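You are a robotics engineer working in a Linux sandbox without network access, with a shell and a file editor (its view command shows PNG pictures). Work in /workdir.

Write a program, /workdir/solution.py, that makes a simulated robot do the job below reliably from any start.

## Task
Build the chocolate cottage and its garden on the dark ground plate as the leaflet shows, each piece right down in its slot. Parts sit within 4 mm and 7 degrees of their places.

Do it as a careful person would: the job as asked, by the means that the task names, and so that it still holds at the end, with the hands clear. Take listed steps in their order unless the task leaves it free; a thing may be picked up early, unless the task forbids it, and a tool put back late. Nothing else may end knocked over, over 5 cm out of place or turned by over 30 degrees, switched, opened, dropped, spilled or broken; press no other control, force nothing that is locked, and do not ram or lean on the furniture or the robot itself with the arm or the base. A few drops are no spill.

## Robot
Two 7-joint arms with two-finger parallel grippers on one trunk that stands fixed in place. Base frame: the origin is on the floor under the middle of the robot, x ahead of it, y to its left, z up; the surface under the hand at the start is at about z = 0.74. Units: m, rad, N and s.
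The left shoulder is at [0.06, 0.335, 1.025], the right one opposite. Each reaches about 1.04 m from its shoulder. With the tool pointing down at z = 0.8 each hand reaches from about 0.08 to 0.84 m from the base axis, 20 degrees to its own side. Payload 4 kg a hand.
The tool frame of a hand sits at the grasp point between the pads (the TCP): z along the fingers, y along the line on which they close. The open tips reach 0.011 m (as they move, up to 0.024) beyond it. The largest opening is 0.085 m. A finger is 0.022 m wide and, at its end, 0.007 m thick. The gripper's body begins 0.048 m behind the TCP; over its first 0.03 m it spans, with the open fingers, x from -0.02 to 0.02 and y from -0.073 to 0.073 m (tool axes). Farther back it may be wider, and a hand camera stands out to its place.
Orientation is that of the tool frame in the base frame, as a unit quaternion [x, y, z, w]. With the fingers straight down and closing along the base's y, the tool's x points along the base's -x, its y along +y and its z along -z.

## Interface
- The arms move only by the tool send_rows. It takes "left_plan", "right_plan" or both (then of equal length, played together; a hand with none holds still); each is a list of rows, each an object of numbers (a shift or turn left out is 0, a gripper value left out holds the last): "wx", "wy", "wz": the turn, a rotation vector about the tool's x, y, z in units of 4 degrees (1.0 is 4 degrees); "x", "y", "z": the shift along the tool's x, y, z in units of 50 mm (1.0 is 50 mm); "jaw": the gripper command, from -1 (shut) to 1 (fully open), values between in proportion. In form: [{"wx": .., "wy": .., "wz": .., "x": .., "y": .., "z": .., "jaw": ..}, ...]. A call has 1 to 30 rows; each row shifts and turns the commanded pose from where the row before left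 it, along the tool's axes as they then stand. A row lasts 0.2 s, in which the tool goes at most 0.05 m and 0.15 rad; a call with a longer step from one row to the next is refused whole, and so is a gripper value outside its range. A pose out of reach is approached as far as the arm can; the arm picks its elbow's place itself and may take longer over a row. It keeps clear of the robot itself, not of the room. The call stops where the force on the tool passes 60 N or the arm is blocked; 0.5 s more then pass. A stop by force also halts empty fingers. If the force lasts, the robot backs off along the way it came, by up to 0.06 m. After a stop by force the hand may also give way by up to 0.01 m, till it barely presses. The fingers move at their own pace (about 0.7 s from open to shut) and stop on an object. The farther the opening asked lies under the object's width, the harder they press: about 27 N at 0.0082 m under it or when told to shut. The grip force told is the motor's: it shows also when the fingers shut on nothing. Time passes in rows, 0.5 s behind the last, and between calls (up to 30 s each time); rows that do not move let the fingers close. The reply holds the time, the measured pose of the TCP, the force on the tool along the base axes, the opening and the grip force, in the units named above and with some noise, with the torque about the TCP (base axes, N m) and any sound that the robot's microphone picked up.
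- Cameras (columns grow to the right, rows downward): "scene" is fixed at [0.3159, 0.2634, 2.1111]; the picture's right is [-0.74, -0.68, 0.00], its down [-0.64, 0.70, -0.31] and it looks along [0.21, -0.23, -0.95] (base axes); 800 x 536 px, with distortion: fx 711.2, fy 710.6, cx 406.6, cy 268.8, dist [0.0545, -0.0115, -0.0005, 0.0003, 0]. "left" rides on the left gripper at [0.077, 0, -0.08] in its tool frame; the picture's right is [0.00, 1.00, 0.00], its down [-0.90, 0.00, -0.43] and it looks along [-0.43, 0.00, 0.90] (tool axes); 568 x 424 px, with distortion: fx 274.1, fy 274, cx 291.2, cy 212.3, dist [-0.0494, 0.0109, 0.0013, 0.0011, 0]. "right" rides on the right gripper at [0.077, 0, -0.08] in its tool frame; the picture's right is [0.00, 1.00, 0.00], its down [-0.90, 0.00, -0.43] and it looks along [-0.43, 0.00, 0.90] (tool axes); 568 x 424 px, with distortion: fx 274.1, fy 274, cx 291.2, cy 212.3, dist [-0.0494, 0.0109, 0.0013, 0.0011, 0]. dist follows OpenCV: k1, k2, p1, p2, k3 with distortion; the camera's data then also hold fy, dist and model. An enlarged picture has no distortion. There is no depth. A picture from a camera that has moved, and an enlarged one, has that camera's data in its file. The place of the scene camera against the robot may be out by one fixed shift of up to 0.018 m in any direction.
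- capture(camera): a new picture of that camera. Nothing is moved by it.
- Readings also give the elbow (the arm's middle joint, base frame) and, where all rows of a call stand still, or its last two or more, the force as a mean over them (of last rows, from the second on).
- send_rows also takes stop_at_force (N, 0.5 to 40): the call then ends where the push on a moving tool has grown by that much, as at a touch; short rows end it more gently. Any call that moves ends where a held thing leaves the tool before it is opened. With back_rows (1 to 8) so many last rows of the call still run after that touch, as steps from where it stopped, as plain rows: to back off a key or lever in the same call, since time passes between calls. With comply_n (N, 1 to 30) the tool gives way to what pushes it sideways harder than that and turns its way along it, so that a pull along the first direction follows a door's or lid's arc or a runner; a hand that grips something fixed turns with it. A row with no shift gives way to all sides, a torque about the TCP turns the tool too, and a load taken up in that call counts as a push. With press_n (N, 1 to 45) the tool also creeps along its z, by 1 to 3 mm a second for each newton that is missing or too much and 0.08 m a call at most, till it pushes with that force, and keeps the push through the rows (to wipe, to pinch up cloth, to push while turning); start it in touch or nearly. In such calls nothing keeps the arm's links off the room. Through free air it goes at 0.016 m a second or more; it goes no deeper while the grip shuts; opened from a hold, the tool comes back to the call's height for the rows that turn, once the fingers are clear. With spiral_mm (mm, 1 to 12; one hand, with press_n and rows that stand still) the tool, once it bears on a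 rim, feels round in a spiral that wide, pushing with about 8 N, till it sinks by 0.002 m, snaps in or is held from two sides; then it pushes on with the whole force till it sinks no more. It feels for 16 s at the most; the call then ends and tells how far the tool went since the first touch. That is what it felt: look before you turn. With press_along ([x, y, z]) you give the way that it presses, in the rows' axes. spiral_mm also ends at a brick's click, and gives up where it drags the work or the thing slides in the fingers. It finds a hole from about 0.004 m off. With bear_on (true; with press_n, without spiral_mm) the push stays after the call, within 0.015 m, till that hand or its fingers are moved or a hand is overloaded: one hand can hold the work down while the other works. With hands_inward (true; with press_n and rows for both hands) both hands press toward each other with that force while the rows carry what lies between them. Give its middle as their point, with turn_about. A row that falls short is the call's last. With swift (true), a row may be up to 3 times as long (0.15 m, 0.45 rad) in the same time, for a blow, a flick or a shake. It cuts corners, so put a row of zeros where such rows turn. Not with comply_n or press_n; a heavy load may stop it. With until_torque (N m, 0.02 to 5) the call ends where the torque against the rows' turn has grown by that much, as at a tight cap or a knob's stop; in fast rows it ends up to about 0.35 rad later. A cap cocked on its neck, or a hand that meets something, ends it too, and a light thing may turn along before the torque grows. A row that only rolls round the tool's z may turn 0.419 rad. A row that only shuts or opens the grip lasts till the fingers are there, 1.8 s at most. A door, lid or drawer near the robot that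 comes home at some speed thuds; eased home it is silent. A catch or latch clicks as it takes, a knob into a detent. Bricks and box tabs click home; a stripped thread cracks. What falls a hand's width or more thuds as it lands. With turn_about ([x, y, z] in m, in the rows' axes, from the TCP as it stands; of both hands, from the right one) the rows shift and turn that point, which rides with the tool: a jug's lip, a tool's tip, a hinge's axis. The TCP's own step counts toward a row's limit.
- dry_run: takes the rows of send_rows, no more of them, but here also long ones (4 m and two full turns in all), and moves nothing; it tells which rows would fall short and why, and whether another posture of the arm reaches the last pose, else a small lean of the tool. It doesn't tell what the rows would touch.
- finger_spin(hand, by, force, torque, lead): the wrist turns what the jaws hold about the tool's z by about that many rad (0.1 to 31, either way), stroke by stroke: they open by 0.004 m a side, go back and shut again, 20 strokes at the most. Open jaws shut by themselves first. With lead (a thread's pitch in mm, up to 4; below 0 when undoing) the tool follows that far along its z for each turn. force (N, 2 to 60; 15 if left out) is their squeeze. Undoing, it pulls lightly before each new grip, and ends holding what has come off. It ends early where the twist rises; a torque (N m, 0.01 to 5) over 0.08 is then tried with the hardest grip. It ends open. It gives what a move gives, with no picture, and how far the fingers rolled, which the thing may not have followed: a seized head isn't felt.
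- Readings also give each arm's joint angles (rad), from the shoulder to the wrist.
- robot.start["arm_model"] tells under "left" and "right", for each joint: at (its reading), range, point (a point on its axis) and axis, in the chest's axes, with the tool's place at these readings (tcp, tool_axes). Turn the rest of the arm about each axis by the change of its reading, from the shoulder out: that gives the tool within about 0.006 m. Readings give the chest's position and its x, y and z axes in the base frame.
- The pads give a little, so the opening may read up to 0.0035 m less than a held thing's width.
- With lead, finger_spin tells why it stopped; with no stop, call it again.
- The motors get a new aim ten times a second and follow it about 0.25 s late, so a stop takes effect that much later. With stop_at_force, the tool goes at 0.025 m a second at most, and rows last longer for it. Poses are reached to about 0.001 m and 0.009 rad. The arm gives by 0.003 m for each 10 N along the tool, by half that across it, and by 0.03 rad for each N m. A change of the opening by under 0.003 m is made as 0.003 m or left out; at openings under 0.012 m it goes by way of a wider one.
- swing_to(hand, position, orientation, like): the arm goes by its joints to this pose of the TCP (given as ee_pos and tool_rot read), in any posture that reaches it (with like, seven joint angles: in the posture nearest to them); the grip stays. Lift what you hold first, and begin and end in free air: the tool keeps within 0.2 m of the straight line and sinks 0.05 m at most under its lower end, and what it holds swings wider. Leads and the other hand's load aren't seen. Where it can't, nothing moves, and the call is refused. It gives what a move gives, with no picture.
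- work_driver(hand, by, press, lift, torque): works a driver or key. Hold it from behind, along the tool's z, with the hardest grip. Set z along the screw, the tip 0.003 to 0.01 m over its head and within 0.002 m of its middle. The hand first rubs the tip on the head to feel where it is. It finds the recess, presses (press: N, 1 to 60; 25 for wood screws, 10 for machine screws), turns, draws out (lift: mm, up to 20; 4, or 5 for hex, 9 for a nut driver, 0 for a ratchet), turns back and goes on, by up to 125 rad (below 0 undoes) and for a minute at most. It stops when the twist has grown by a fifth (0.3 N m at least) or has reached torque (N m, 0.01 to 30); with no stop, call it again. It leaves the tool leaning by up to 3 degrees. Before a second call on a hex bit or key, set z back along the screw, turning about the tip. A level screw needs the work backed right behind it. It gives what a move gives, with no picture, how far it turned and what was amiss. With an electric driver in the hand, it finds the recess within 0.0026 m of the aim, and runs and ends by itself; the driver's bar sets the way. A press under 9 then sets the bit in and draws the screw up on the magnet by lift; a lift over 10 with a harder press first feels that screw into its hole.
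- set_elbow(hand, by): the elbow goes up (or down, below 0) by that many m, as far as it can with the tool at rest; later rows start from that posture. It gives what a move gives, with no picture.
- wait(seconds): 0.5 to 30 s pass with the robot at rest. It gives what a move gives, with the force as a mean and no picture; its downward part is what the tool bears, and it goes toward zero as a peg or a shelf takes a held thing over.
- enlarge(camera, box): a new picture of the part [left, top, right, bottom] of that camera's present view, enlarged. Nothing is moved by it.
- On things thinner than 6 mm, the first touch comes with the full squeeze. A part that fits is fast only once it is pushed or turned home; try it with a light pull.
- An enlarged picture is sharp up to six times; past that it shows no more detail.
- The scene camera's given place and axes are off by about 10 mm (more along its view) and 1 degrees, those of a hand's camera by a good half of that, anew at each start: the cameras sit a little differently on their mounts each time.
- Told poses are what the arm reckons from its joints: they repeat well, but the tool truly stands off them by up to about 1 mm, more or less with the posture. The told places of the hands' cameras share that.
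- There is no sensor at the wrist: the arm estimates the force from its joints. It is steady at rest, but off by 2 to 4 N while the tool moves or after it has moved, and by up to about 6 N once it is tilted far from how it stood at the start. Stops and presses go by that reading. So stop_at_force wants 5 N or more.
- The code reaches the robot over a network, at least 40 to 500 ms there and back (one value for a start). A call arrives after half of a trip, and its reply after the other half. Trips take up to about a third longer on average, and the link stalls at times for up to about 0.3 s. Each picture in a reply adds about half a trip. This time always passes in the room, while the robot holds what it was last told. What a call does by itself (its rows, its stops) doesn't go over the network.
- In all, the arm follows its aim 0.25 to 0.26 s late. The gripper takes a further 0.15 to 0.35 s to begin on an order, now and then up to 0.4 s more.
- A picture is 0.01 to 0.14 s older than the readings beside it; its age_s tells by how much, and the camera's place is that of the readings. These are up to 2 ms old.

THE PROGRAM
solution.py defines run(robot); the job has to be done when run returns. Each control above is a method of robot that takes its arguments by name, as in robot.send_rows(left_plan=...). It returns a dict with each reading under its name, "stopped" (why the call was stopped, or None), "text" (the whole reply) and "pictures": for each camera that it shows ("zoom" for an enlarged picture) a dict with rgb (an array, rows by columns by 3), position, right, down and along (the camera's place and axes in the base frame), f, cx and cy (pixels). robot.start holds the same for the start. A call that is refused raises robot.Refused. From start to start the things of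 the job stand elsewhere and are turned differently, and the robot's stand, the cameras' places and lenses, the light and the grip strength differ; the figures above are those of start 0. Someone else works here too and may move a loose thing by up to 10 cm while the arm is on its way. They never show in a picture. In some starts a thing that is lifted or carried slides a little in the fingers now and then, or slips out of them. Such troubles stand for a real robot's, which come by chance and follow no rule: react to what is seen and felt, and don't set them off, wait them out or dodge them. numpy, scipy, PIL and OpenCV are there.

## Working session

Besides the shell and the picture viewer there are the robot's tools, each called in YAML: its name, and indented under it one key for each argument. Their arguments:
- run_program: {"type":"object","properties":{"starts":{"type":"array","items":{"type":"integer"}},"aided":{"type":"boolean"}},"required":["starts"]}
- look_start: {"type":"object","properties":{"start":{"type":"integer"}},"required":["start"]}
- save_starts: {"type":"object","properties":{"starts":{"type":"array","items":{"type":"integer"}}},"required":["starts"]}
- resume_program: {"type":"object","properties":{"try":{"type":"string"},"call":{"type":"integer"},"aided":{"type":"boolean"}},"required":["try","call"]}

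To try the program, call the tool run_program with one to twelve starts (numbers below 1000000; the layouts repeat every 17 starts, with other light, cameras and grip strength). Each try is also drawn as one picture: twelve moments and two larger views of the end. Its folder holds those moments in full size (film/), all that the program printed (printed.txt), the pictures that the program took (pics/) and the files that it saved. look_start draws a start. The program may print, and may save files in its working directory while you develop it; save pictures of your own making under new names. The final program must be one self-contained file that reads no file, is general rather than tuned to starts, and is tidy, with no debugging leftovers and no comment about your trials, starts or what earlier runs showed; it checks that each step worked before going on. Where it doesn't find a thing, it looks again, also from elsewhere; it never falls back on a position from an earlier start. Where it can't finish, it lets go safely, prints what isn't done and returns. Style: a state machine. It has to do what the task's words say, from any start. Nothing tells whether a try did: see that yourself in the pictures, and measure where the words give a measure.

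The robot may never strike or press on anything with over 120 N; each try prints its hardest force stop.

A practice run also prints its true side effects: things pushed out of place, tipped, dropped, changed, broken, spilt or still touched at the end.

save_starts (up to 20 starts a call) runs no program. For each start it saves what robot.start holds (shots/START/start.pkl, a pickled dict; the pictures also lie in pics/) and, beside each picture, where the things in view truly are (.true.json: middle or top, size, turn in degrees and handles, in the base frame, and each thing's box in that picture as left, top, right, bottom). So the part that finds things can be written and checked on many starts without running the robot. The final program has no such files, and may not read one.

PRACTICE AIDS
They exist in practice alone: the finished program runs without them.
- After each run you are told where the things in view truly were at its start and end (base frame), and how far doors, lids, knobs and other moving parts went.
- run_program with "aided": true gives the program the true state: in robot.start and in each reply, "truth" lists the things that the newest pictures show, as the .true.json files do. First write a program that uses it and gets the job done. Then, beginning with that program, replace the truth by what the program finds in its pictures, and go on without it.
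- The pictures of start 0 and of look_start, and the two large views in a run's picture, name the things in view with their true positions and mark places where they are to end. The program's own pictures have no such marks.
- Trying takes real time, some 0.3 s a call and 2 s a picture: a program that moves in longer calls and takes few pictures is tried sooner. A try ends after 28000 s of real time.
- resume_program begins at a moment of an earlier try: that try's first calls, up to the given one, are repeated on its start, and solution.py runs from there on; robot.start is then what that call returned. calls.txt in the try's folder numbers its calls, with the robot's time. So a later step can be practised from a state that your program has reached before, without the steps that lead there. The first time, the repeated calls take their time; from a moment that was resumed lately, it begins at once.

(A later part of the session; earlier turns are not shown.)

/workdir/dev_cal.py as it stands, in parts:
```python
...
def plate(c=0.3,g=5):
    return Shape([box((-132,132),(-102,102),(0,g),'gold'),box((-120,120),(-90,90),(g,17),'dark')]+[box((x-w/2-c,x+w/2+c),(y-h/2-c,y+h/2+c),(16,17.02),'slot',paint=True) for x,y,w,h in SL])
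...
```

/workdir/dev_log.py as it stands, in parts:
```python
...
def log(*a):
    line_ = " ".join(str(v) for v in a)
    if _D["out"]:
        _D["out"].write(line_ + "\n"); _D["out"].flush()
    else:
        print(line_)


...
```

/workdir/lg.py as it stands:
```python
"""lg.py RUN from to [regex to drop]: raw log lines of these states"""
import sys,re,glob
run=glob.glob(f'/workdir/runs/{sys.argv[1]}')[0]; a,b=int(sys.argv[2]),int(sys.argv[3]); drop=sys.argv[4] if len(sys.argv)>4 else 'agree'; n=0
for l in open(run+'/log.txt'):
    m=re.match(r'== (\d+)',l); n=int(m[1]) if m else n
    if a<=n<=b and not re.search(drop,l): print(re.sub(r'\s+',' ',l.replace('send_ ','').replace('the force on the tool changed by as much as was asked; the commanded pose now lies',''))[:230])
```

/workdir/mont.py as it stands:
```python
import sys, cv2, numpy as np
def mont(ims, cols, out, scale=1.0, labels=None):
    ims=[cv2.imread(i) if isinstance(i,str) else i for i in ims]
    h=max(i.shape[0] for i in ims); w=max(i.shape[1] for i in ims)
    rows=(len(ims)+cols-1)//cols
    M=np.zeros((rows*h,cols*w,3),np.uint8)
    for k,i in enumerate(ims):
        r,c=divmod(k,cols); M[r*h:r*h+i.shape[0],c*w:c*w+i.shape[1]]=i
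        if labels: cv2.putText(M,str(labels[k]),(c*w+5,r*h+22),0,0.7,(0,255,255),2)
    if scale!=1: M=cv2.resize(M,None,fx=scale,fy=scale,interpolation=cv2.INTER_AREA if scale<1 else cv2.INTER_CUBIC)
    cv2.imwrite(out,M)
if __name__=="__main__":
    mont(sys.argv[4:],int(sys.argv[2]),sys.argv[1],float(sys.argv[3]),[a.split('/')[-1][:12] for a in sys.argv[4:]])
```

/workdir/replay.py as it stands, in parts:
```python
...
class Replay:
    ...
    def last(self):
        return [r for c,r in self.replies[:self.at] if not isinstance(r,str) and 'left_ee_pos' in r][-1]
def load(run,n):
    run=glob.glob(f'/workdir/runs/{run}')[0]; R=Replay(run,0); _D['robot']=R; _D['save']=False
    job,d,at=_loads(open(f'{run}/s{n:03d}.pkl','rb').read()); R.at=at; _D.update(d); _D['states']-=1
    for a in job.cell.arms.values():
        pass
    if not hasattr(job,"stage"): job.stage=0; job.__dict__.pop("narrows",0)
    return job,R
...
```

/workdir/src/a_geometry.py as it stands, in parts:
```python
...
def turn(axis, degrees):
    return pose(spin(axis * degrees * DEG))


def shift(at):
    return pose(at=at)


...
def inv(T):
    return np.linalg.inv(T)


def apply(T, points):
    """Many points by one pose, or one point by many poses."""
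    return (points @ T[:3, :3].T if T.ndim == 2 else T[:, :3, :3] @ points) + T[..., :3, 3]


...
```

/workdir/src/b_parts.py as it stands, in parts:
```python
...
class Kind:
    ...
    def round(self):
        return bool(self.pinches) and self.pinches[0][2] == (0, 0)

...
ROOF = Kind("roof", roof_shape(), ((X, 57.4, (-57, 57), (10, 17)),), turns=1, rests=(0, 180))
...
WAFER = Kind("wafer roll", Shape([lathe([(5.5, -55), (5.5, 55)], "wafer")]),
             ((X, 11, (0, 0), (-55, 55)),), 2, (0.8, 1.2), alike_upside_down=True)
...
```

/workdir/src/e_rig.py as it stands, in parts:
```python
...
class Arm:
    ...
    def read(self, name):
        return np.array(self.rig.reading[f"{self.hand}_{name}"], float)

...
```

```bash
cd /workdir && cat > /tmp/t24.py <<'E'
import sys; A=sys.argv[1:]; sys.argv=['x']
exec(open('/workdir/replay.py').read().split("if __name__")[0])
for run,st in (('018_start28',103),('018_start28',105),('018_start28',109),('018_start28',118),('018_start25',0),('018_start29',0),('018_start30',0),('018_start31',0)):
    if not st:
        import re
        st=[int(l.split()[1]) for l in open(f'/workdir/runs/{run}/log.txt') if 'INSPECT' in l][0]
    job,R=load(run,st)
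    tr={}
    for c,r in R.replies[:R.at+3]:
        if not isinstance(r,str) and r.get('truth'): tr=r['truth']
    pl=[t for t in tr if 'plate' in t['name']][0]
    P=job.cell.plate.pose
    print(run,st,'plate',pl['centre'],pl['yaw'],P[:3,3]*1000)
    for t in tr:
        if 'gable' in t['name'] or 'roof' in t['name'] or 'wafer' in t['name']:
            c=apply(inv(P),np.array(t['centre']))*1000-(5,22,8)
            if abs(c[0])<100 and abs(c[1])<100: print('   ',t['name'],c.round(1),round((t['yaw']-pl['yaw']+90)%180-90,1),t['tilt'],t['foot_top_z'])
for s in job.steps: 
    if s.kind in (ROOF,WAFER): print(s.name,apply(s.seat,s.kind.shape.middle)*1000-(5,22,8))
E
OMP_NUM_THREADS=1 python3 /tmp/t24.py; ls runs/018_start28/pics | sed -n 172,186p
```

```text
018_start28 103 plate [0.663, -0.052, 0.748] -101.0 [663.42 -52.85 740.01]
    chocolate gable [ -0.  -46.9  48. ] 0.0 0 [0.748, 0.844]
    chocolate gable [-0.4 44.7 48. ] 0.0 0 [0.748, 0.844]
    chocolate roof [21.6 -1.  76. ] 0.0 40 [0.798, 0.849]
    chocolate roof [-24.4   0.3  74. ] 0.0 40 [0.797, 0.848]
    wafer roll [  0.3  -1.  106. ] 0.0 90 [0.847, 0.861]
018_start28 105 plate [0.663, -0.052, 0.748] -101.0 [663.58 -52.78 740.01]
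    chocolate gable [  0.1 -47.1  48. ] 0.0 0 [0.748, 0.844]
    chocolate gable [-0.3 44.5 48. ] 0.0 0 [0.748, 0.844]
    chocolate roof [21.7 -1.1 76. ] 0.0 40 [0.798, 0.849]
    chocolate roof [-24.3   0.1  74. ] 0.0 40 [0.797, 0.848]
    wafer roll [ -3.6  -1.9 100. ] 0.0 90 [0.841, 0.856]
018_start28 109 plate [0.663, -0.052, 0.748] -101.0 [663.5  -52.85 740.01]
    chocolate gable [ -0. -47.  48.] 0.0 0 [0.748, 0.844]
    chocolate gable [-0.4 44.6 48. ] 0.0 0 [0.748, 0.844]
    chocolate roof [21.6 -1.  76. ] 0.0 40 [0.798, 0.849]
    chocolate roof [-24.4   0.2  74. ] 0.0 40 [0.797, 0.848]
    wafer roll [ -3.7  -1.9 100. ] 0.0 90 [0.841, 0.856]
018_start28 118 plate [0.663, -0.052, 0.748] -101.0 [662.85 -52.88 740.01]
    chocolate gable [ -1.1 -46.6  48. ] 0.0 0 [0.748, 0.844]
    chocolate gable [-0.6 45.2 48. ] 0.0 0 [0.748, 0.844]
    chocolate roof [26.8 -1.4 76. ] -5.0 40 [0.799, 0.85]
    chocolate roof [-24.6   0.8  74. ] 0.0 40 [0.797, 0.848]
    wafer roll [ -3.8  -1.2 100. ] 0.0 90 [0.842, 0.854]
018_start25 165 plate [0.685, -0.059, 0.748] -81.0 [685.4  -57.73 740.52]
    chocolate gable [  0.6 -46.5  47.5] 0.0 0 [0.748, 0.844]
    chocolate gable [ 1.6 45.4 47.5] 0.0 0 [0.748, 0.844]
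    chocolate roof [23.9 -0.6 75.5] 0.0 40 [0.798, 0.849]
    chocolate roof [-21.8  -1.6  75.5] 0.0 40 [0.798, 0.849]
    wafer roll [  1.5  -1.2 101.5] 0.0 90 [0.844, 0.856]
018_start29 170 plate [0.669, -0.032, 0.748] -95.0 [668.62 -31.99 740.09]
    chocolate gable [  0.1 -45.3  47.9] 0.0 0 [0.748, 0.844]
    chocolate gable [-0.1 46.1 47.9] 0.0 0 [0.748, 0.844]
    chocolate roof [-24.1   0.7  74.9] 0.0 40 [0.797, 0.848]
    chocolate roof [23.1  0.  75.9] 0.0 40 [0.798, 0.849]
    wafer roll [ -2.9  -0.3 100.9] 0.0 90 [0.841, 0.856]
018_start30 160 plate [0.699, -0.062, 0.748] -94.0 [699.59 -62.2  739.66]
    chocolate gable [ -0.4 -46.3  48.3] 0.0 0 [0.748, 0.844]
    chocolate gable [-0.3 46.  48.3] -1.0 0 [0.748, 0.844]
    chocolate roof [22.3 -1.5 76.3] 0.0 40 [0.798, 0.849]
    chocolate roof [-23.9   0.   75.3] 0.0 40 [0.797, 0.848]
    wafer roll [ -1.8  -0.3 101.3] 0.0 90 [0.843, 0.856]
018_start31 161 plate [0.696, -0.058, 0.748] -88.0 [695.2  -59.03 740.03]
    chocolate gable [  0.  -45.4  48. ] 0.0 0 [0.748, 0.844]
    chocolate gable [-1.3 46.7 48. ] 0.0 0 [0.748, 0.844]
    chocolate roof [-23.1   0.5  76. ] 1.0 40 [0.798, 0.849]
    chocolate roof [21.9  0.7 76. ] 1.0 40 [0.798, 0.849]
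    wafer roll [ -0.1   0.6 102. ] 1.0 90 [0.844, 0.856]
right roof [22.63  0.   75.74]
left roof [-22.63   0.    75.74]
wafer roll [  0.    0.  101.8]
256_zoom.png
257_zoom.json
257_zoom.png
259_left.json
259_left.png
260_zoom.json
260_zoom.png
262_left.json
262_left.png
263_zoom.json
263_zoom.png
265_left.json
265_left.png
266_zoom.json
266_zoom.png
```

```bash
cd /workdir && cat > /tmp/t25.py <<'E'
import sys; A=sys.argv[1:]; sys.argv=['x']
exec(open('/workdir/replay.py').read().split("if __name__")[0])
for run in A:
    reps=pickle.load(open(f'/workdir/runs/{run}/replies.pkl','rb')); last=None; out=[]
    for k,(c,r) in enumerate(reps):
        if isinstance(r,str) or not r.get('truth'): continue
        tr=r['truth']; pl=[t for t in tr if 'plate' in t['name']]
        if not pl: continue
        P=shift(np.array(pl[0]['centre']))@turn(Z,pl[0]['yaw']); row={}
        for t in tr:
            if 'roof' in t['name'] or 'wafer' in t['name']:
                c_=apply(inv(P),np.array(t['centre']))*1000-(5,22,0)
                if abs(c_[0])<40 and abs(c_[1])<20 and c_[2]<104-22*('roof' in t['name']): row['W' if 'wafer' in t['name'] else 'R' if c_[0]>0 else 'L']=(round(c_[0],1),round(c_[2]))
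        if 'time_s' in r: tt=r['time_s']
        ch={a:b for a,b in row.items() if not last or last.get(a)!=b}
        if ch: out.append(f"{k}@{tt:.0f}"+''.join(f' {a}{b[0]}/{b[1]}' for a,b in ch.items())); last={**(last or {}),**row}
    print(run,' | '.join(out))
E
OMP_NUM_THREADS=1 python3 /tmp/t25.py 018_start{25,26,27,28,29,30,31,32} | cut -c1-400; for s in 25 26 27 28 29 30 31 32; do grep -h "SEAT.*roof" runs/018_start$s/log.txt | tr -s ' ' | tr '\n' ' '; echo; done
```

```text
018_start25 314@575 R22.8/76 | 372@692 L-23.9/77 | 375@695 L-22.9/76 | 471@851 W0.4/102 | 511@927 R22.8/75 L-22.9/75 | 512@928 R22.8/76 L-22.9/76
018_start26 343@737 R23.4/76 | 346@741 R22.2/76 | 430@974 L-23.2/76 | 431@974 R23.1/76 | 433@978 L-22.2/76 | 485@1080 R22.2/76 | 532@1165 W0.3/102 | 563@1243 R23.1/76
018_start27 324@572 R21.9/76 | 327@576 R22.9/76 | 381@686 R22.9/75 L-23.2/77 | 384@689 L-23.2/76 | 387@692 R24.0/76 L-22.1/76 | 388@694 R23.1/76 | 488@875 W-0.2/102 | 529@951 L-23.1/76 | 659@1187 R23.0/76
018_start28 363@663 R23.5/76 | 364@663 R23.4/76 | 365@663 R23.5/76 | 366@667 R22.4/76 | 426@776 L-24.7/75 | 429@779 L-23.7/74 | 526@944 W-2.9/100 | 559@1050 R29.6/79 W-6.3/103 | 566@1059 R27.7/76 W-2.9/100
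018_start29 358@728 R23.3/76 | 359@728 R23.2/76 | 414@841 L-24.0/75 | 508@1001 W-2.8/100 | 509@1002 W-2.8/101 | 549@1079 W-2.8/100 | 552@1083 W-2.8/101 | 689@1356 W-2.8/100 | 692@1360 W-2.8/101 | 724@1411 W-2.8/100 | 727@1414 W-2.8/101 | 761@1482 W-2.8/100 | 764@1485 W-2.8/101 | 821@1631 W-2.8/100 | 824@1635 W-2.8/101
018_start30 340@671 R24.7/76 | 341@671 R23.6/76 | 343@675 R22.6/76 | 397@794 L-23.6/75 | 496@976 W-1.5/101 | 535@1054 R22.6/75 | 536@1056 R22.6/76
018_start31 316@572 R23.8/76 | 319@576 R22.8/76 | 376@684 L-23.3/76 | 377@684 L-23.3/77 | 379@687 L-22.3/76 | 474@842 W0.8/102
018_start32 339@586 R23.7/77 | 341@586 R23.7/76 | 342@589 R22.7/76 | 392@696 L-22.8/77 | 395@698 L-22.8/76 | 487@849 W-0.6/102 | 753@1312 W-0.5/102 | 768@1326 W-0.6/102
 SEAT right roof [-0.35 -0.02 0.11 -0.09 -0.07 -0.08]  SEAT left roof [-0.02 0.35 -0.01 -0.06 -0.05 -0.08] 
 SEAT right roof [-0.43 0.03 0.1 -0.02 -0.06 -0.16]  SEAT left roof [ 0.21 -0.09 0.15 0. -0.17 -0.11] 
 SEAT right roof [-0.19 -0.31 0.14 -0.09 -0.04 0.14]  SEAT left roof [-0.01 0.97 -0.1 -0.1 -0.27 0.11] 
 SEAT right roof [-0.29 -0.31 0.14 -0.04 -0.45 0.03]  SEAT left roof [ 0.04 -0.18 0.38 0.13 0.03 0.03] 
 SEAT right roof [-0.1 -0.41 0.36 -0.12 -0.37 0.08]  SEAT left roof [-0.12 -0.01 0.1 -0.01 0.16 0.02] 
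 SEAT right roof [-0.26 -0.63 0.13 -0.07 -0.06 0.16]  SEAT left roof [-0.16 -0.07 0.39 0.02 0.07 0.14] 
 SEAT right roof [-0.17 0.01 0.15 -0.16 -0.08 0.12]  SEAT left roof [ 0.03 0.29 0.11 -0.05 -0.06 0.17] 
 SEAT right roof [-0.18 -0.5 0.1 -0.06 0. 0.06]  SEAT left roof [-0.13 0.26 0.36 -0.07 0.12 0.06] 
```

```bash
cd /workdir && python3 lg.py 018_start28 85 89 'zzz' | grep -v swing | cut -c1-190; OMP_NUM_THREADS=1 python3 crop.py 018_start28 87 3 | tail -3 | cut -c1-200
```

```text
== 85 CARRY [left roof] call 405 t 731 cpu 98 
 406 r n1 [678.7 21. 916.8] F [ 2. -1. 1.] open 69.6 0.0 t 732 
 407 r n1 [678.6 21.1 916.7] F [ 2. -1. 1.] open 69.6 0.1 t 732 
 409 l n1 [709.2 104.8 866.7] F [-1. -3. -1.] open 53.6 24.8 t 737 
 414 l n1 [670.2 -21.3 950.8] F [-1. -1. -0.] open 53.6 25.3 t 750 
 415 r n1 jaw [ 399.9 -399.8 1019.9] F [-0. 1. 2.] open 85.2 0.0 t 752 
 agree ground plate 0.89 n513 pic144 [-0.2 0.6 -0.4 0.1 -0.1 -0. ] [-0. 0.4 -0.6 0.1 0. -0.1] 
 agree roof 0.67 n134 pic144 
 agree roof 0.81 n154 pic144 
 agree roof 0.79 n153 pic144 
 agree roof 0.78 n154 pic144 
 agree roof 0.80 n152 pic144 
 agree roof 0.27 n156 pic144 
 agree roof 0.64 n158 pic144 
 agree roof 0.80 n153 pic144 
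 MEASURE h 108.8 stray 5.12 off [-72.29 -3.41 81.14 -0.86 -0.78 0.15] inhand [-1.27 -2.8 2.34 -0.92 -0.74 0.17] plate [ 662.96 -53.15 -101.02] 
== 86 ALIGN [left roof] call 418 t 759 cpu 100 
 419 l n1 [668.3 -17.2 949.7] F [-1. -2. -1.] open 53.6 25.1 t 762 
 420 l n23 [668.7 -17.4 859. ] F [-1. -2. 1.] open 53.6 24.8 t 768 
 421 l n1 [668.2 -17.4 858.9] F [-2. -3. -0.] open 53.6 25.0 t 769 
 agree ground plate 0.92 n646 pic146 [-0.2 0.4 -0.2 0. -0.1 0. ] [ 0. 0.5 -0.5 0.1 0. -0.1] 
 agree roof 0.72 n167 pic146 
 agree roof 0.89 n160 pic146 
 agree roof 0.88 n154 pic146 
 MEASURE h 18.1 stray 1.04 off [-11.43 0.53 14.22 -0.37 0.95 0.16] inhand [-0.59 -2.83 1.23 0.22 -0.93 -0.09] plate [ 662.77 -53.22 -101.07] 
 424 l n1 [668.3 -17.4 857.7] F [-2. -3. -0.] open 53.6 24.9 t 771 
 agree ground plate 0.93 n645 pic148 [-0. 0.3 -0.1 -0. -0.1 0. ] [ 0. 0.5 -0.5 0.1 0. -0.1] 
 agree roof 0.88 n153 pic148 
 agree roof 0.87 n151 pic148 
 MEASURE h 17.0 stray 0.89 off [-10.71 0.59 13.32 -0.17 0.6 -0.32] inhand [-0.57 -2.82 1.16 0.35 -0.95 -0.11] plate [ 662.8 -53.21 -101.08] 
== 87 INSERT [left roof] call 426 t 771 cpu 103 
 427 l n9 [669.3 -17.3 841.5] F [-1. -2. 0.] open 53.6 24.4 t 776 
 agree ground plate 0.91 n613 pic150 [-0.2 0.4 -0.2 0. -0.1 0. ] [ 0. 0.5 -0.5 0.1 0.1 -0.1] 
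 agree roof 0.91 n127 pic150 
 agree roof 0.90 n126 pic150 
 MEASURE h 1.0 stray 1.13 off [-0.26 -0.6 1.26 0.1 0.75 -0.27] inhand [-0.8 -2.82 0.87 0.48 -0.74 -0.19] plate [ 662.65 -53.18 -101.06] 
== 88 RELEASE [left roof] call 429 t 776 cpu 104 
 430 l n1 jaw [669.4 -17.4 841.5] F [-1. -2. 1.] open 64.8 0.0 t 779 
 431 l n4 [669.3 -16.6 861.5] F [-1. -2. 0.] open 64.8 0.1 t 780 
 432 l n3 [669.5 -17.8 949.6] F [-2. -2. 1.] open 64.8 0.1 t 782 
== 89 CHECK [chimney top] call 432 t 782 cpu 104 
 433 l n1 jaw [669.6 -17.7 950.5] F [-2. -2. 2.] open 84.8 0.1 t 784 
 agree ground plate 0.92 n599 pic152 [-0.4 0.6 -0.6 0.1 -0. -0. ] [-0.1 0.4 -0.5 0.1 0.1 -0.1] 
 agree roof 0.91 n176 pic152 
 agree roof 0.91 n176 pic152 
 agree ground plate 0.96 n277 pic152 [-0.4 0.6 -0.6 0.1 -0. -0. ] [-0.1 0.4 -0.5 0.1 0.1 -0.1] 
 agree roof 0.98 n126 pic152 
 agree gable 0.67 n3 pic152 
 agree gable 0.98 n44 pic152 
 agree side wall 0.90 n31 pic152 
 agree side wall 0.00 n0 pic152 
 agree chimney 0.59 n64 pic152 
 agree door 1.00 n52 pic152 
 AT roof [687.9 -40. 824. ] yaw 79.0 tilt 40.0 
 SEAT left roof [ 0.04 -0.18 0.38 0.13 0.03 0.03] 
 TRUE chocolate roof [689. -38. 822.] 79.0 40 
    AT roof [687.9 -40.  824. ] yaw 79.0 tilt 40.0
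    SEAT left roof [ 0.04 -0.18  0.38  0.13  0.03  0.03]
    TRUE chocolate roof [689. -38. 822.] 79.0 40
```

View /workdir/v/m.png

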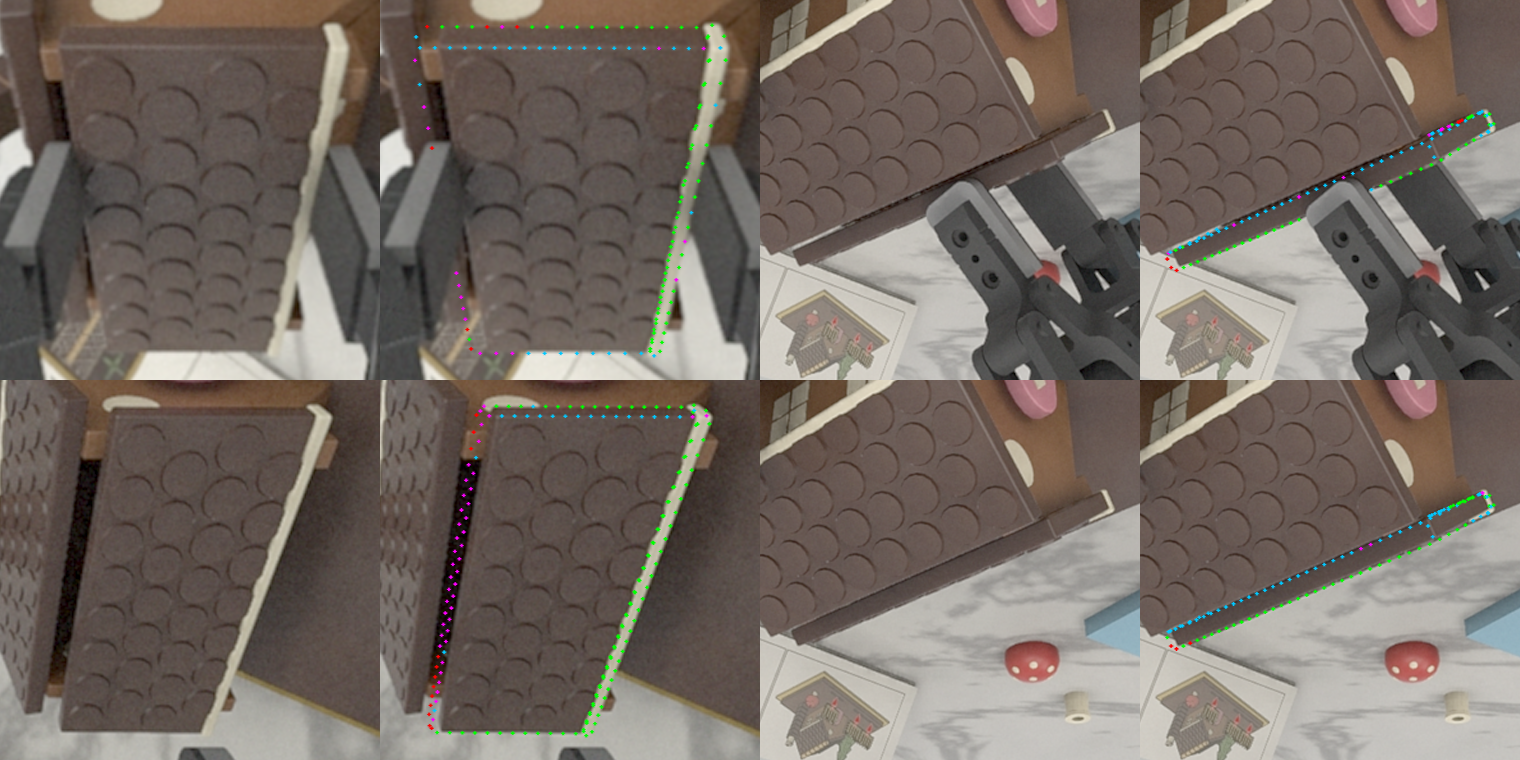

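```bash
cd /workdir && ls && wc -l src/*.py && cat src/b_parts.py
```

```text
build.py
cal0.pkl
crop.py
dev_cal.py
dev_core.py
dev_drop.py
dev_drop2.py
dev_find.py
dev_ident.py
dev_inject.py
dev_log.py
dev_m1.py
dev_m2.py
dev_m3.py
dev_m4.py
dev_pad.py
dev_plan.py
dev_plan2.py
dev_rect.py
dev_route.py
ed.py
exp1.py
exp2.py
exp3.py
exp_head.py
lg.py
lib0.py
mont.py
old
pics
rect.py
replay.py
runs
shots
sm.py
solution.py
src
start0
truth.py
v
vw.py
   300 src/a_geometry.py
   267 src/b_parts.py
    95 src/c_arm.py
   212 src/d_vision.py
   102 src/d_vision2.py
    93 src/d_vision3.py
   209 src/e_rig.py
   254 src/f_plan.py
   107 src/f_plan2.py
   149 src/g_route.py
   364 src/h_cell.py
   374 src/i_job.py
  2526 total


# ---------------------------------------------------------------- the kit (mm; z up from each part's foot)

def standing(x, y, z, degrees=0):
    return shift(np.array([x, y, z]) * MM) @ turn(Z, degrees)


def paint(outline, half, colour="cream"):
    return plank(outline, half + 0.2, colour, paint=True)


def rectangle(x0, x1, z0, z1):
    return [(x0, z0), (x1, z0), (x1, z1), (x0, z1)]


def arc(radius, z, angles):
    return [(radius * np.cos(a * DEG), z + radius * np.sin(a * DEG)) for a in angles]


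def foot(half_width, half, top, colour, left=None):
    """The bevelled lower end of a part, which goes into a slot."""
    left = -half_width if left is None else left
    return Solid(list(product((left, half_width), (-half, half), (BEVEL[1], top)))
                 + list(product((left + BEVEL[0], half_width - BEVEL[0]), (BEVEL[0] - half, half - BEVEL[0]), (0,))),
                 colour)


def planks(outlines, half, colour):
    return [plank(outline, half, colour) for outline in outlines]


def gable_shape():
    eaves = both([(38, 54.3), (44.7, 48.7), (53.7, 59.4), (49.6, 62.9), (45.6, 58.1)])
    return Shape([foot(38, 4, 20, "milk"), plank(whole([(38, 20), (38, 64.4), (0, 96.3)]), 4, "milk")]
                 + planks([[(x, z) for x, z in e[:2] + e[4:]] + [(e[0][0], 64.4)] for e in eaves], 4, "milk")
                 + planks([e[1:] for e in eaves], 4, "milk") + [paint(arc(8, 71.3, range(0, 360, 15)), 4)])


def wall_shape():
    panes = [p for x in (9.8, 19.3) for z in (27, 37.7) for p in both(rectangle(x, x + 8.2, z, z + 9.3))]
    return Shape([foot(30, 4, 20, "milk"), plank(rectangle(-41, 41, 9.6, 63), 4, "milk")] + [paint(p, 4) for p in panes])


def door_shape():
    return Shape([foot(13, 3, 20, "pink"), plank([(-13, 20), (13, 20)] + arc(13, 39, range(0, 181, 15)), 3, "pink"),
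                  paint(whole([(0, 33), (5, 39), (0, 45)]), 3)])


def chimney_shape():
    courses = [box((-10.2, 10.2), (-10.2, 10.2), (z, z + 1.3), "milk", paint=True) for z in range(21, 96, 12)]
    body = box((-9.75, 9.75), (-9.75, 9.75), (0, 100.7), "dark")
    return Shape([body, lathe([(4, 99), (4, 108.5), (2.8, 111)], "dark")] + courses)


def tree_shape(slit, top):
    """A tree half with a slit from below or from above."""
    tiers = [[(27.2, 18), (14.5, 44)], [(22, 44), (9.7, 68)]]
    if slit == "below":
        solids = [foot(14, 3, 18, "green", left=3.4), foot(-3.4, 3, 18, "green", left=-14)]
        outlines = both(tiers[0] + [(3.4, 44), (3.4, 18)]) + [whole(tiers[1]), whole([(15.7, 68), (0, top)])]
    else:
        solids = [foot(14, 3, 18, "green")]
        outlines = ([whole(tiers[0])] + both(tiers[1] + [(3.4, 68), (3.4, 44)])
                    + both([(15.7, 68), (6.6, top), (4.9, top), (3.4, 68)]))
    return Shape(solids + planks(outlines, 3, "green"))


def fence_shape():
    pickets = [[(x - 4.6, 20), (x + 4.6, 20), (x + 4.6, 30.5), (x, 37), (x - 4.6, 30.5)] for x in 9.2 * np.arange(-2, 3)]
    joints = [paint(rectangle(x - 0.5, x + 0.5, 10, 30), 3, "milk") for x in 9.2 * np.arange(-1.5, 2)]
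    return Shape([foot(23, 3, 20, "cream")] + planks(pickets, 3, "cream") + joints)


def roof_shape():
    """It lies on its ribs; x points to the iced edge."""
    ribs = [Solid([(x + dx, side * y, z) for dx in (-2.7, 2.7) for side in (1, -1) for y, z in ((40.5, 10), (37, 0))],
                  "dark", exact=False) for x in (-13, 8)]
    return Shape([box((-28.7, 26), (-57.5, 57.5), (10, 17), "dark"), box((26, 29), (-58, 58), (10, 17.5), "cream")] + ribs)


def plate_shape():
    slots = [box((x - w / 2 - 0.25, x + w / 2 + 0.25), (y - d / 2 - 0.25, y + d / 2 + 0.25),
                 (PLATE_TOP - 1, PLATE_TOP + 0.02), "slot", paint=True) for x, y, w, d in PLATE_SLOTS]
    return Shape([box((-132, 132), (-102, 102), (0, 5), "gold", exact=False),
                  box((-120, 120), (-90, 90), (5, PLATE_TOP - 3), "dark", exact=False),
                  box((-120, 120), (-90, 90), (PLATE_TOP - 3, PLATE_TOP), "dark")] + slots)


@dataclass(eq=False)
class Kind:
    """A kind of thing. A pinch is (axis, width, span along x or y, span along z) of two faces that jaws can take."""
    name: str
    shape: Shape
    pinches: tuple = ()
    turns: int = 2                  # it looks the same after 1 / turns of a turn about z
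    squeezes: tuple = (9,)          # how many mm under its width the jaws are sent; a soft thing is felt for in steps
    rests: tuple = (90,)            # turns about x in which it rests safely on the table, the usual one first
    alike_upside_down: bool = False

    @property
    def soft(self):
        return len(self.squeezes) > 1

    @property
    def round(self):
        return bool(self.pinches) and self.pinches[0][2] == (0, 0)

    def resting(self, rest, heading, level):
        """Its pose on a surface of this height, with its middle over the origin."""
        T = turn(Z, heading) @ turn(X, rest)
        return shift(np.r_[-apply(T, self.shape.middle)[:2], level - apply(T, self.shape.corners)[:, 2].min()]) @ T

    def levelled(self, T):
        """A round piece may be taken as rolled so that its pinch lies level."""
        near_x = Z if self.pinches[0][0] is Y else np.cross(Z, T[:3, 2])
        return pose(aimed(T[:3, 2], near_x + 1e-3 * T[:3, 0]), T[:3, 3]) if self.round else T

    @cached_property
    def symmetries(self):
        flips = [np.eye(4)] + [turn(X, 180)] * self.alike_upside_down
        return np.array([turn(Z, k * 360 / self.turns) @ flip for k in range(self.turns) for flip in flips])

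    def nearest(self, T, like):
        """Of the poses that look the same as T, the one turned least from the other pose."""
        alike = T @ self.symmetries
        return alike[np.einsum("kij,ij->k", alike[:, :3, :3], like[:3, :3]).argmax()]

    def sits_at(self, T, place):
        """Whether a piece at this pose is right down in that place."""
        place = self.nearest(place, T)
        place = pose(aimed(place[:3, 2], T[:3, 0]), place[:3, 3]) if self.round else place
        error = apply(T, self.shape.middle) - apply(place, self.shape.middle)
        return np.linalg.norm(error) < 3 * MM and error[2] < 2 * MM and gap(place, T)[1] < 5 * DEG


BEVEL = (0.7, 3.0)
PLATE_TOP, SLOT_FLOOR, RACK_FLOOR = 17, 8, 4
PLATE_SLOTS = [(5, 68, 76, 8), (5, -24, 76, 8), (-29, 22, 8, 60), (39, 22, 8, 60), (5, -34.5, 26, 6), (77, 40, 20, 20),
               (94, -28, 14, 14), (-86, 25, 28, 6), (-86, 25, 6, 28), (-90, -74, 46, 6), (-40, -74, 46, 6), (50, -74, 46, 6)]
ROUND = 24

PLATE = Kind("ground plate", plate_shape(), turns=1, rests=(0,))
HOUSE_RACK = Kind("house rack", Shape([box((-120, 120), (-100, 100), (0, 12), "blue")]), turns=1, rests=(0,))
GARDEN_RACK = Kind("garden rack", Shape([box((-90, 90), (-75, 75), (0, 12), "blue")]), turns=1, rests=(0,))
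GABLE = Kind("gable", gable_shape(), ((Y, 8, (-38, 38), (0, 96)), (X, 76, (-4, 4), (3, 48))))
WALL = Kind("side wall", wall_shape(), ((Y, 8, (-41, 41), (0, 63)), (Z, 63, (-29, 29), (-3, 3))))
DOOR = Kind("door", door_shape(), ((Y, 6, (-13, 13), (0, 52)), (X, 26, (-3, 3), (3, 39))))
CHIMNEY = Kind("chimney", chimney_shape(), ((Y, 19.5, (-9, 9), (3, 99)),), turns=4, rests=(0, 90))
ROOF = Kind("roof", roof_shape(), ((X, 57.4, (-57, 57), (10, 17)),), turns=1, rests=(0, 180))
FENCE = Kind("fence", fence_shape(), ((Y, 6, (-23, 23), (0, 37)), (X, 46, (-3, 3), (3, 30))))
LOWER_TREE = Kind("lower tree half", tree_shape("above", 87), ((Y, 6, (-27, 27), (0, 87)), (X, 28, (-3, 3), (3, 17))))
UPPER_TREE = Kind("upper tree half", tree_shape("below", 101), ((Y, 6, (-27, 27), (0, 101)), (X, 28, (-3, 3), (3, 17))))
STALK = Kind("toadstool stalk", Shape([lathe([(6, 0), (6.7, 3), (6.7, 30), (5.4, 33)], "cream")]),
             ((Y, 13.5, (0, 0), (3, 30)),), ROUND, (5,), (0, 90))
POT = Kind("chimney top", Shape([lathe([(9, 0), (8, 15)], "cream"), lathe([(9, 15), (9, 18.2)], "cream"),
                                 lathe([(4.5, 18), (4.5, 18.22)], "slot", paint=True)]),
           ((Y, 17.4, (0, 0), (0, 18)),), ROUND, (-0.2, 0.2, 0.6, 1, 1.4, 1.8), (0, 90, 180))
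HAT = Kind("toadstool hat", Shape([lathe([(18, 0), (18.4, 7), (16, 13), (10, 17.5), (3, 19.2)], "red")]),
           ((Y, 36.5, (0, 0), (0, 7.5)),), ROUND, (0.4, 0.8, 1.2, 1.6, 2), (0, 180))
WAFER = Kind("wafer roll", Shape([lathe([(5.5, -55), (5.5, 55)], "wafer")]),
             ((X, 11, (0, 0), (-55, 55)),), 2, (0.8, 1.2), alike_upside_down=True)

RACKS = {HOUSE_RACK: [(GABLE, -55, 25), (GABLE, -55, 75), (WALL, -55, -75), (WALL, -55, -25),
                      (CHIMNEY, 65, 60), (STALK, 65, -10), (DOOR, 65, -75)],
         GARDEN_RACK: [(LOWER_TREE, -40, 50), (UPPER_TREE, 50, 50), (FENCE, -40, -50), (FENCE, -40, 0), (FENCE, 50, 0)]}
LOOSE = [ROOF, ROOF, WAFER, HAT, POT]


@dataclass(eq=False)
class Step:
    """A piece's seat on the plate. Heights are in mm over that seat."""
    name: str
    kind: Kind
    seat: np.ndarray
    narrows: tuple = (PLATE_TOP - SLOT_FLOOR,)      # heights at which it enters a gap
    let_go: float = 0                               # height at which it is let go
    leeway: float = 1                               # how much wider than a slot that gap is
    slants: tuple = ()                              # poses over which it enters the first gaps, instead of the seat


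def leaflet_steps():
    def slot(index, degrees=0):
        return standing(*PLATE_SLOTS[index][:2], SLOT_FLOOR, degrees)

    def wall(name, index):
        """It goes between the gables one shoulder after the other, each with room to spare."""
        slants = [slot(index) @ standing(0, aside, 9.6) @ turn(X, 3.5) @ standing(0, 0, -9.6, 90) for aside in (1.5, -1.5)]
        return Step(name, WALL, slot(index, 90), (64.5, 59, 53, 9), slants=tuple(slants))

    house = standing(5, 22, SLOT_FLOOR)
    eave = standing(45.3, 0, 58.35) @ turn(Y, 40) @ standing(-28.7, 0, -10)
    return [Step("back gable", GABLE, slot(0)), Step("front gable", GABLE, slot(1)), wall("right wall", 3), wall("left wall", 2),
            Step("chimney", CHIMNEY, slot(5)), Step("door", DOOR, slot(4)),
            Step("right roof", ROOF, house @ eave, (14,), 0.6, 2),
            Step("left roof", ROOF, house @ turn(Z, 180) @ eave, (14,), 0.6, 2),
            Step("chimney top", POT, slot(5) @ standing(0, 0, 100.7), (11,), 0, 2),
            Step("wafer roll", WAFER, house @ standing(0, 0, 101.8) @ turn(X, 90), (10,), 4, 2),
            Step("toadstool stalk", STALK, slot(6)), Step("lower tree half", LOWER_TREE, slot(7)),
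            Step("toadstool hat", HAT, slot(6) @ standing(0, 0, 25.1), (8,), 0, 2),
            Step("upper tree half", UPPER_TREE, slot(8, 90), (87, 44, 9)),
            Step("middle fence", FENCE, slot(10)), Step("left fence", FENCE, slot(9)), Step("right fence", FENCE, slot(11))]


# ---------------------------------------------------------------- the hand (mm, in the tool frame)

FULL_OPENING = 85.3 * MM
WRIST_BACK = 0.3094


def tip_reach(opening):
    """How far the fingertips stand beyond the TCP at this opening."""
    return np.sqrt(0.0575 ** 2 - (opening / 2 - 0.0057) ** 2) - 0.033


def rod(a, b, radius, half, side):
    """A link of a finger between two (y, z) joints."""
    ring = [(radius * np.cos(t), radius * np.sin(t)) for t in np.arange(8) * np.pi / 4]
    return Solid([(x, side * (y + dy), z + dz) for x in (-half, half) for y, z in (a, b) for dy, dz in ring],
                 "black", exact=False)


@lru_cache(maxsize=None)
def hand_shape(opening_mm, margin=4):
    """The hand at this opening; all but the fingers is grown by the margin."""
    w, tip, m = opening_mm / 2, tip_reach(opening_mm * MM) / MM, margin
    driver = (1 - opening_mm * MM / FULL_OPENING) * 0.8
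    knuckle = (30.6 + 34 * np.cos(driver), -86 + 34 * np.sin(driver))
    pad = whole([(11, tip - 37.5), (11, tip - 2.5), (8.5, tip)])
    fingers, links = [], []
    for side in (1, -1):
        fingers += [Solid([(x, side * y, z) for x, z in pad for y in (w, w + 7)], "black", exact=False),
                    box((-8, 8), (side * (w + 7), side * (w + 13.5)), (tip - 44, tip - 5.5), "black", exact=False)]
        links += [rod((w + 7.5, tip - 45), (w + 26, tip - 51), 7.5, 14, side),
                  rod((w + 26, tip - 51), knuckle, 8 + m / 2, 14 + m / 2, side),
                  rod((w + 7.5, tip - 45), (13.2, -77.5), 7, 19.5, side)]
    palm = [(x, s * y, z) for x in (-20, 20) for s in (1, -1) for y, z in ((20, -48 + m / 2), (43, -80), (43, -100))]
    camera = [(x, y, z) for y in (-15 - 2 * m, 15 + 2 * m)
              for x, z in ((62 - m, -93 + m), (87, -82 + 2 * m), (101 + 2 * m, -105), (79, -118 - m), (35, -127), (35, -112))]
    return Shape(fingers + [Solid(camera, "black", exact=False), Solid(palm, "black", exact=False)] + links + [
        box((-55 - m, -30), (-17 - m, 17 + m), (-122, -83 + m), "black", exact=False),
        lathe([(39 + m, -99 + m), (39 + m, -150)], "black", 12, exact=False),
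        lathe([(39 + m, -150), (48 + m, -260)], "robot", 12, exact=False),
        box((30, 78 + m), (-47 - m, 47 + m), (-175, -141 + m), "robot", exact=False)])


def pad_middle(opening):
    """The place about which a held piece may turn."""
    return shift(Z * (tip_reach(opening) - 8 * MM))


def sway(shape, local, width):
    """Points, in the tool's frame, of a held piece as it is and as its weight may turn it about the pads."""
    pads = pad_middle(width)
    lever = np.hypot(*apply(inv(pads) @ local, shape.middle)[[0, 2]])
    angles = np.interp(lever, (0.01, 0.025), (12, 55)) * np.linspace(-1, 1, 5)
    points = np.vstack([shape.corners[ConvexHull(shape.corners).vertices], shape.skin[::12]])
    return swept(points, [pads @ turn(Y, angle) @ inv(pads) @ local for angle in angles]).reshape(-1, 3)


def hand_at(opening):
    return hand_shape(round(min(opening, FULL_OPENING) / MM))


@lru_cache(maxsize=None)
def limb_shape(length_mm):
    return Shape([lathe([(30, -50), (55, -20), (55, length_mm + 20), (30, length_mm + 50)], "robot", 8, exact=False)])
```

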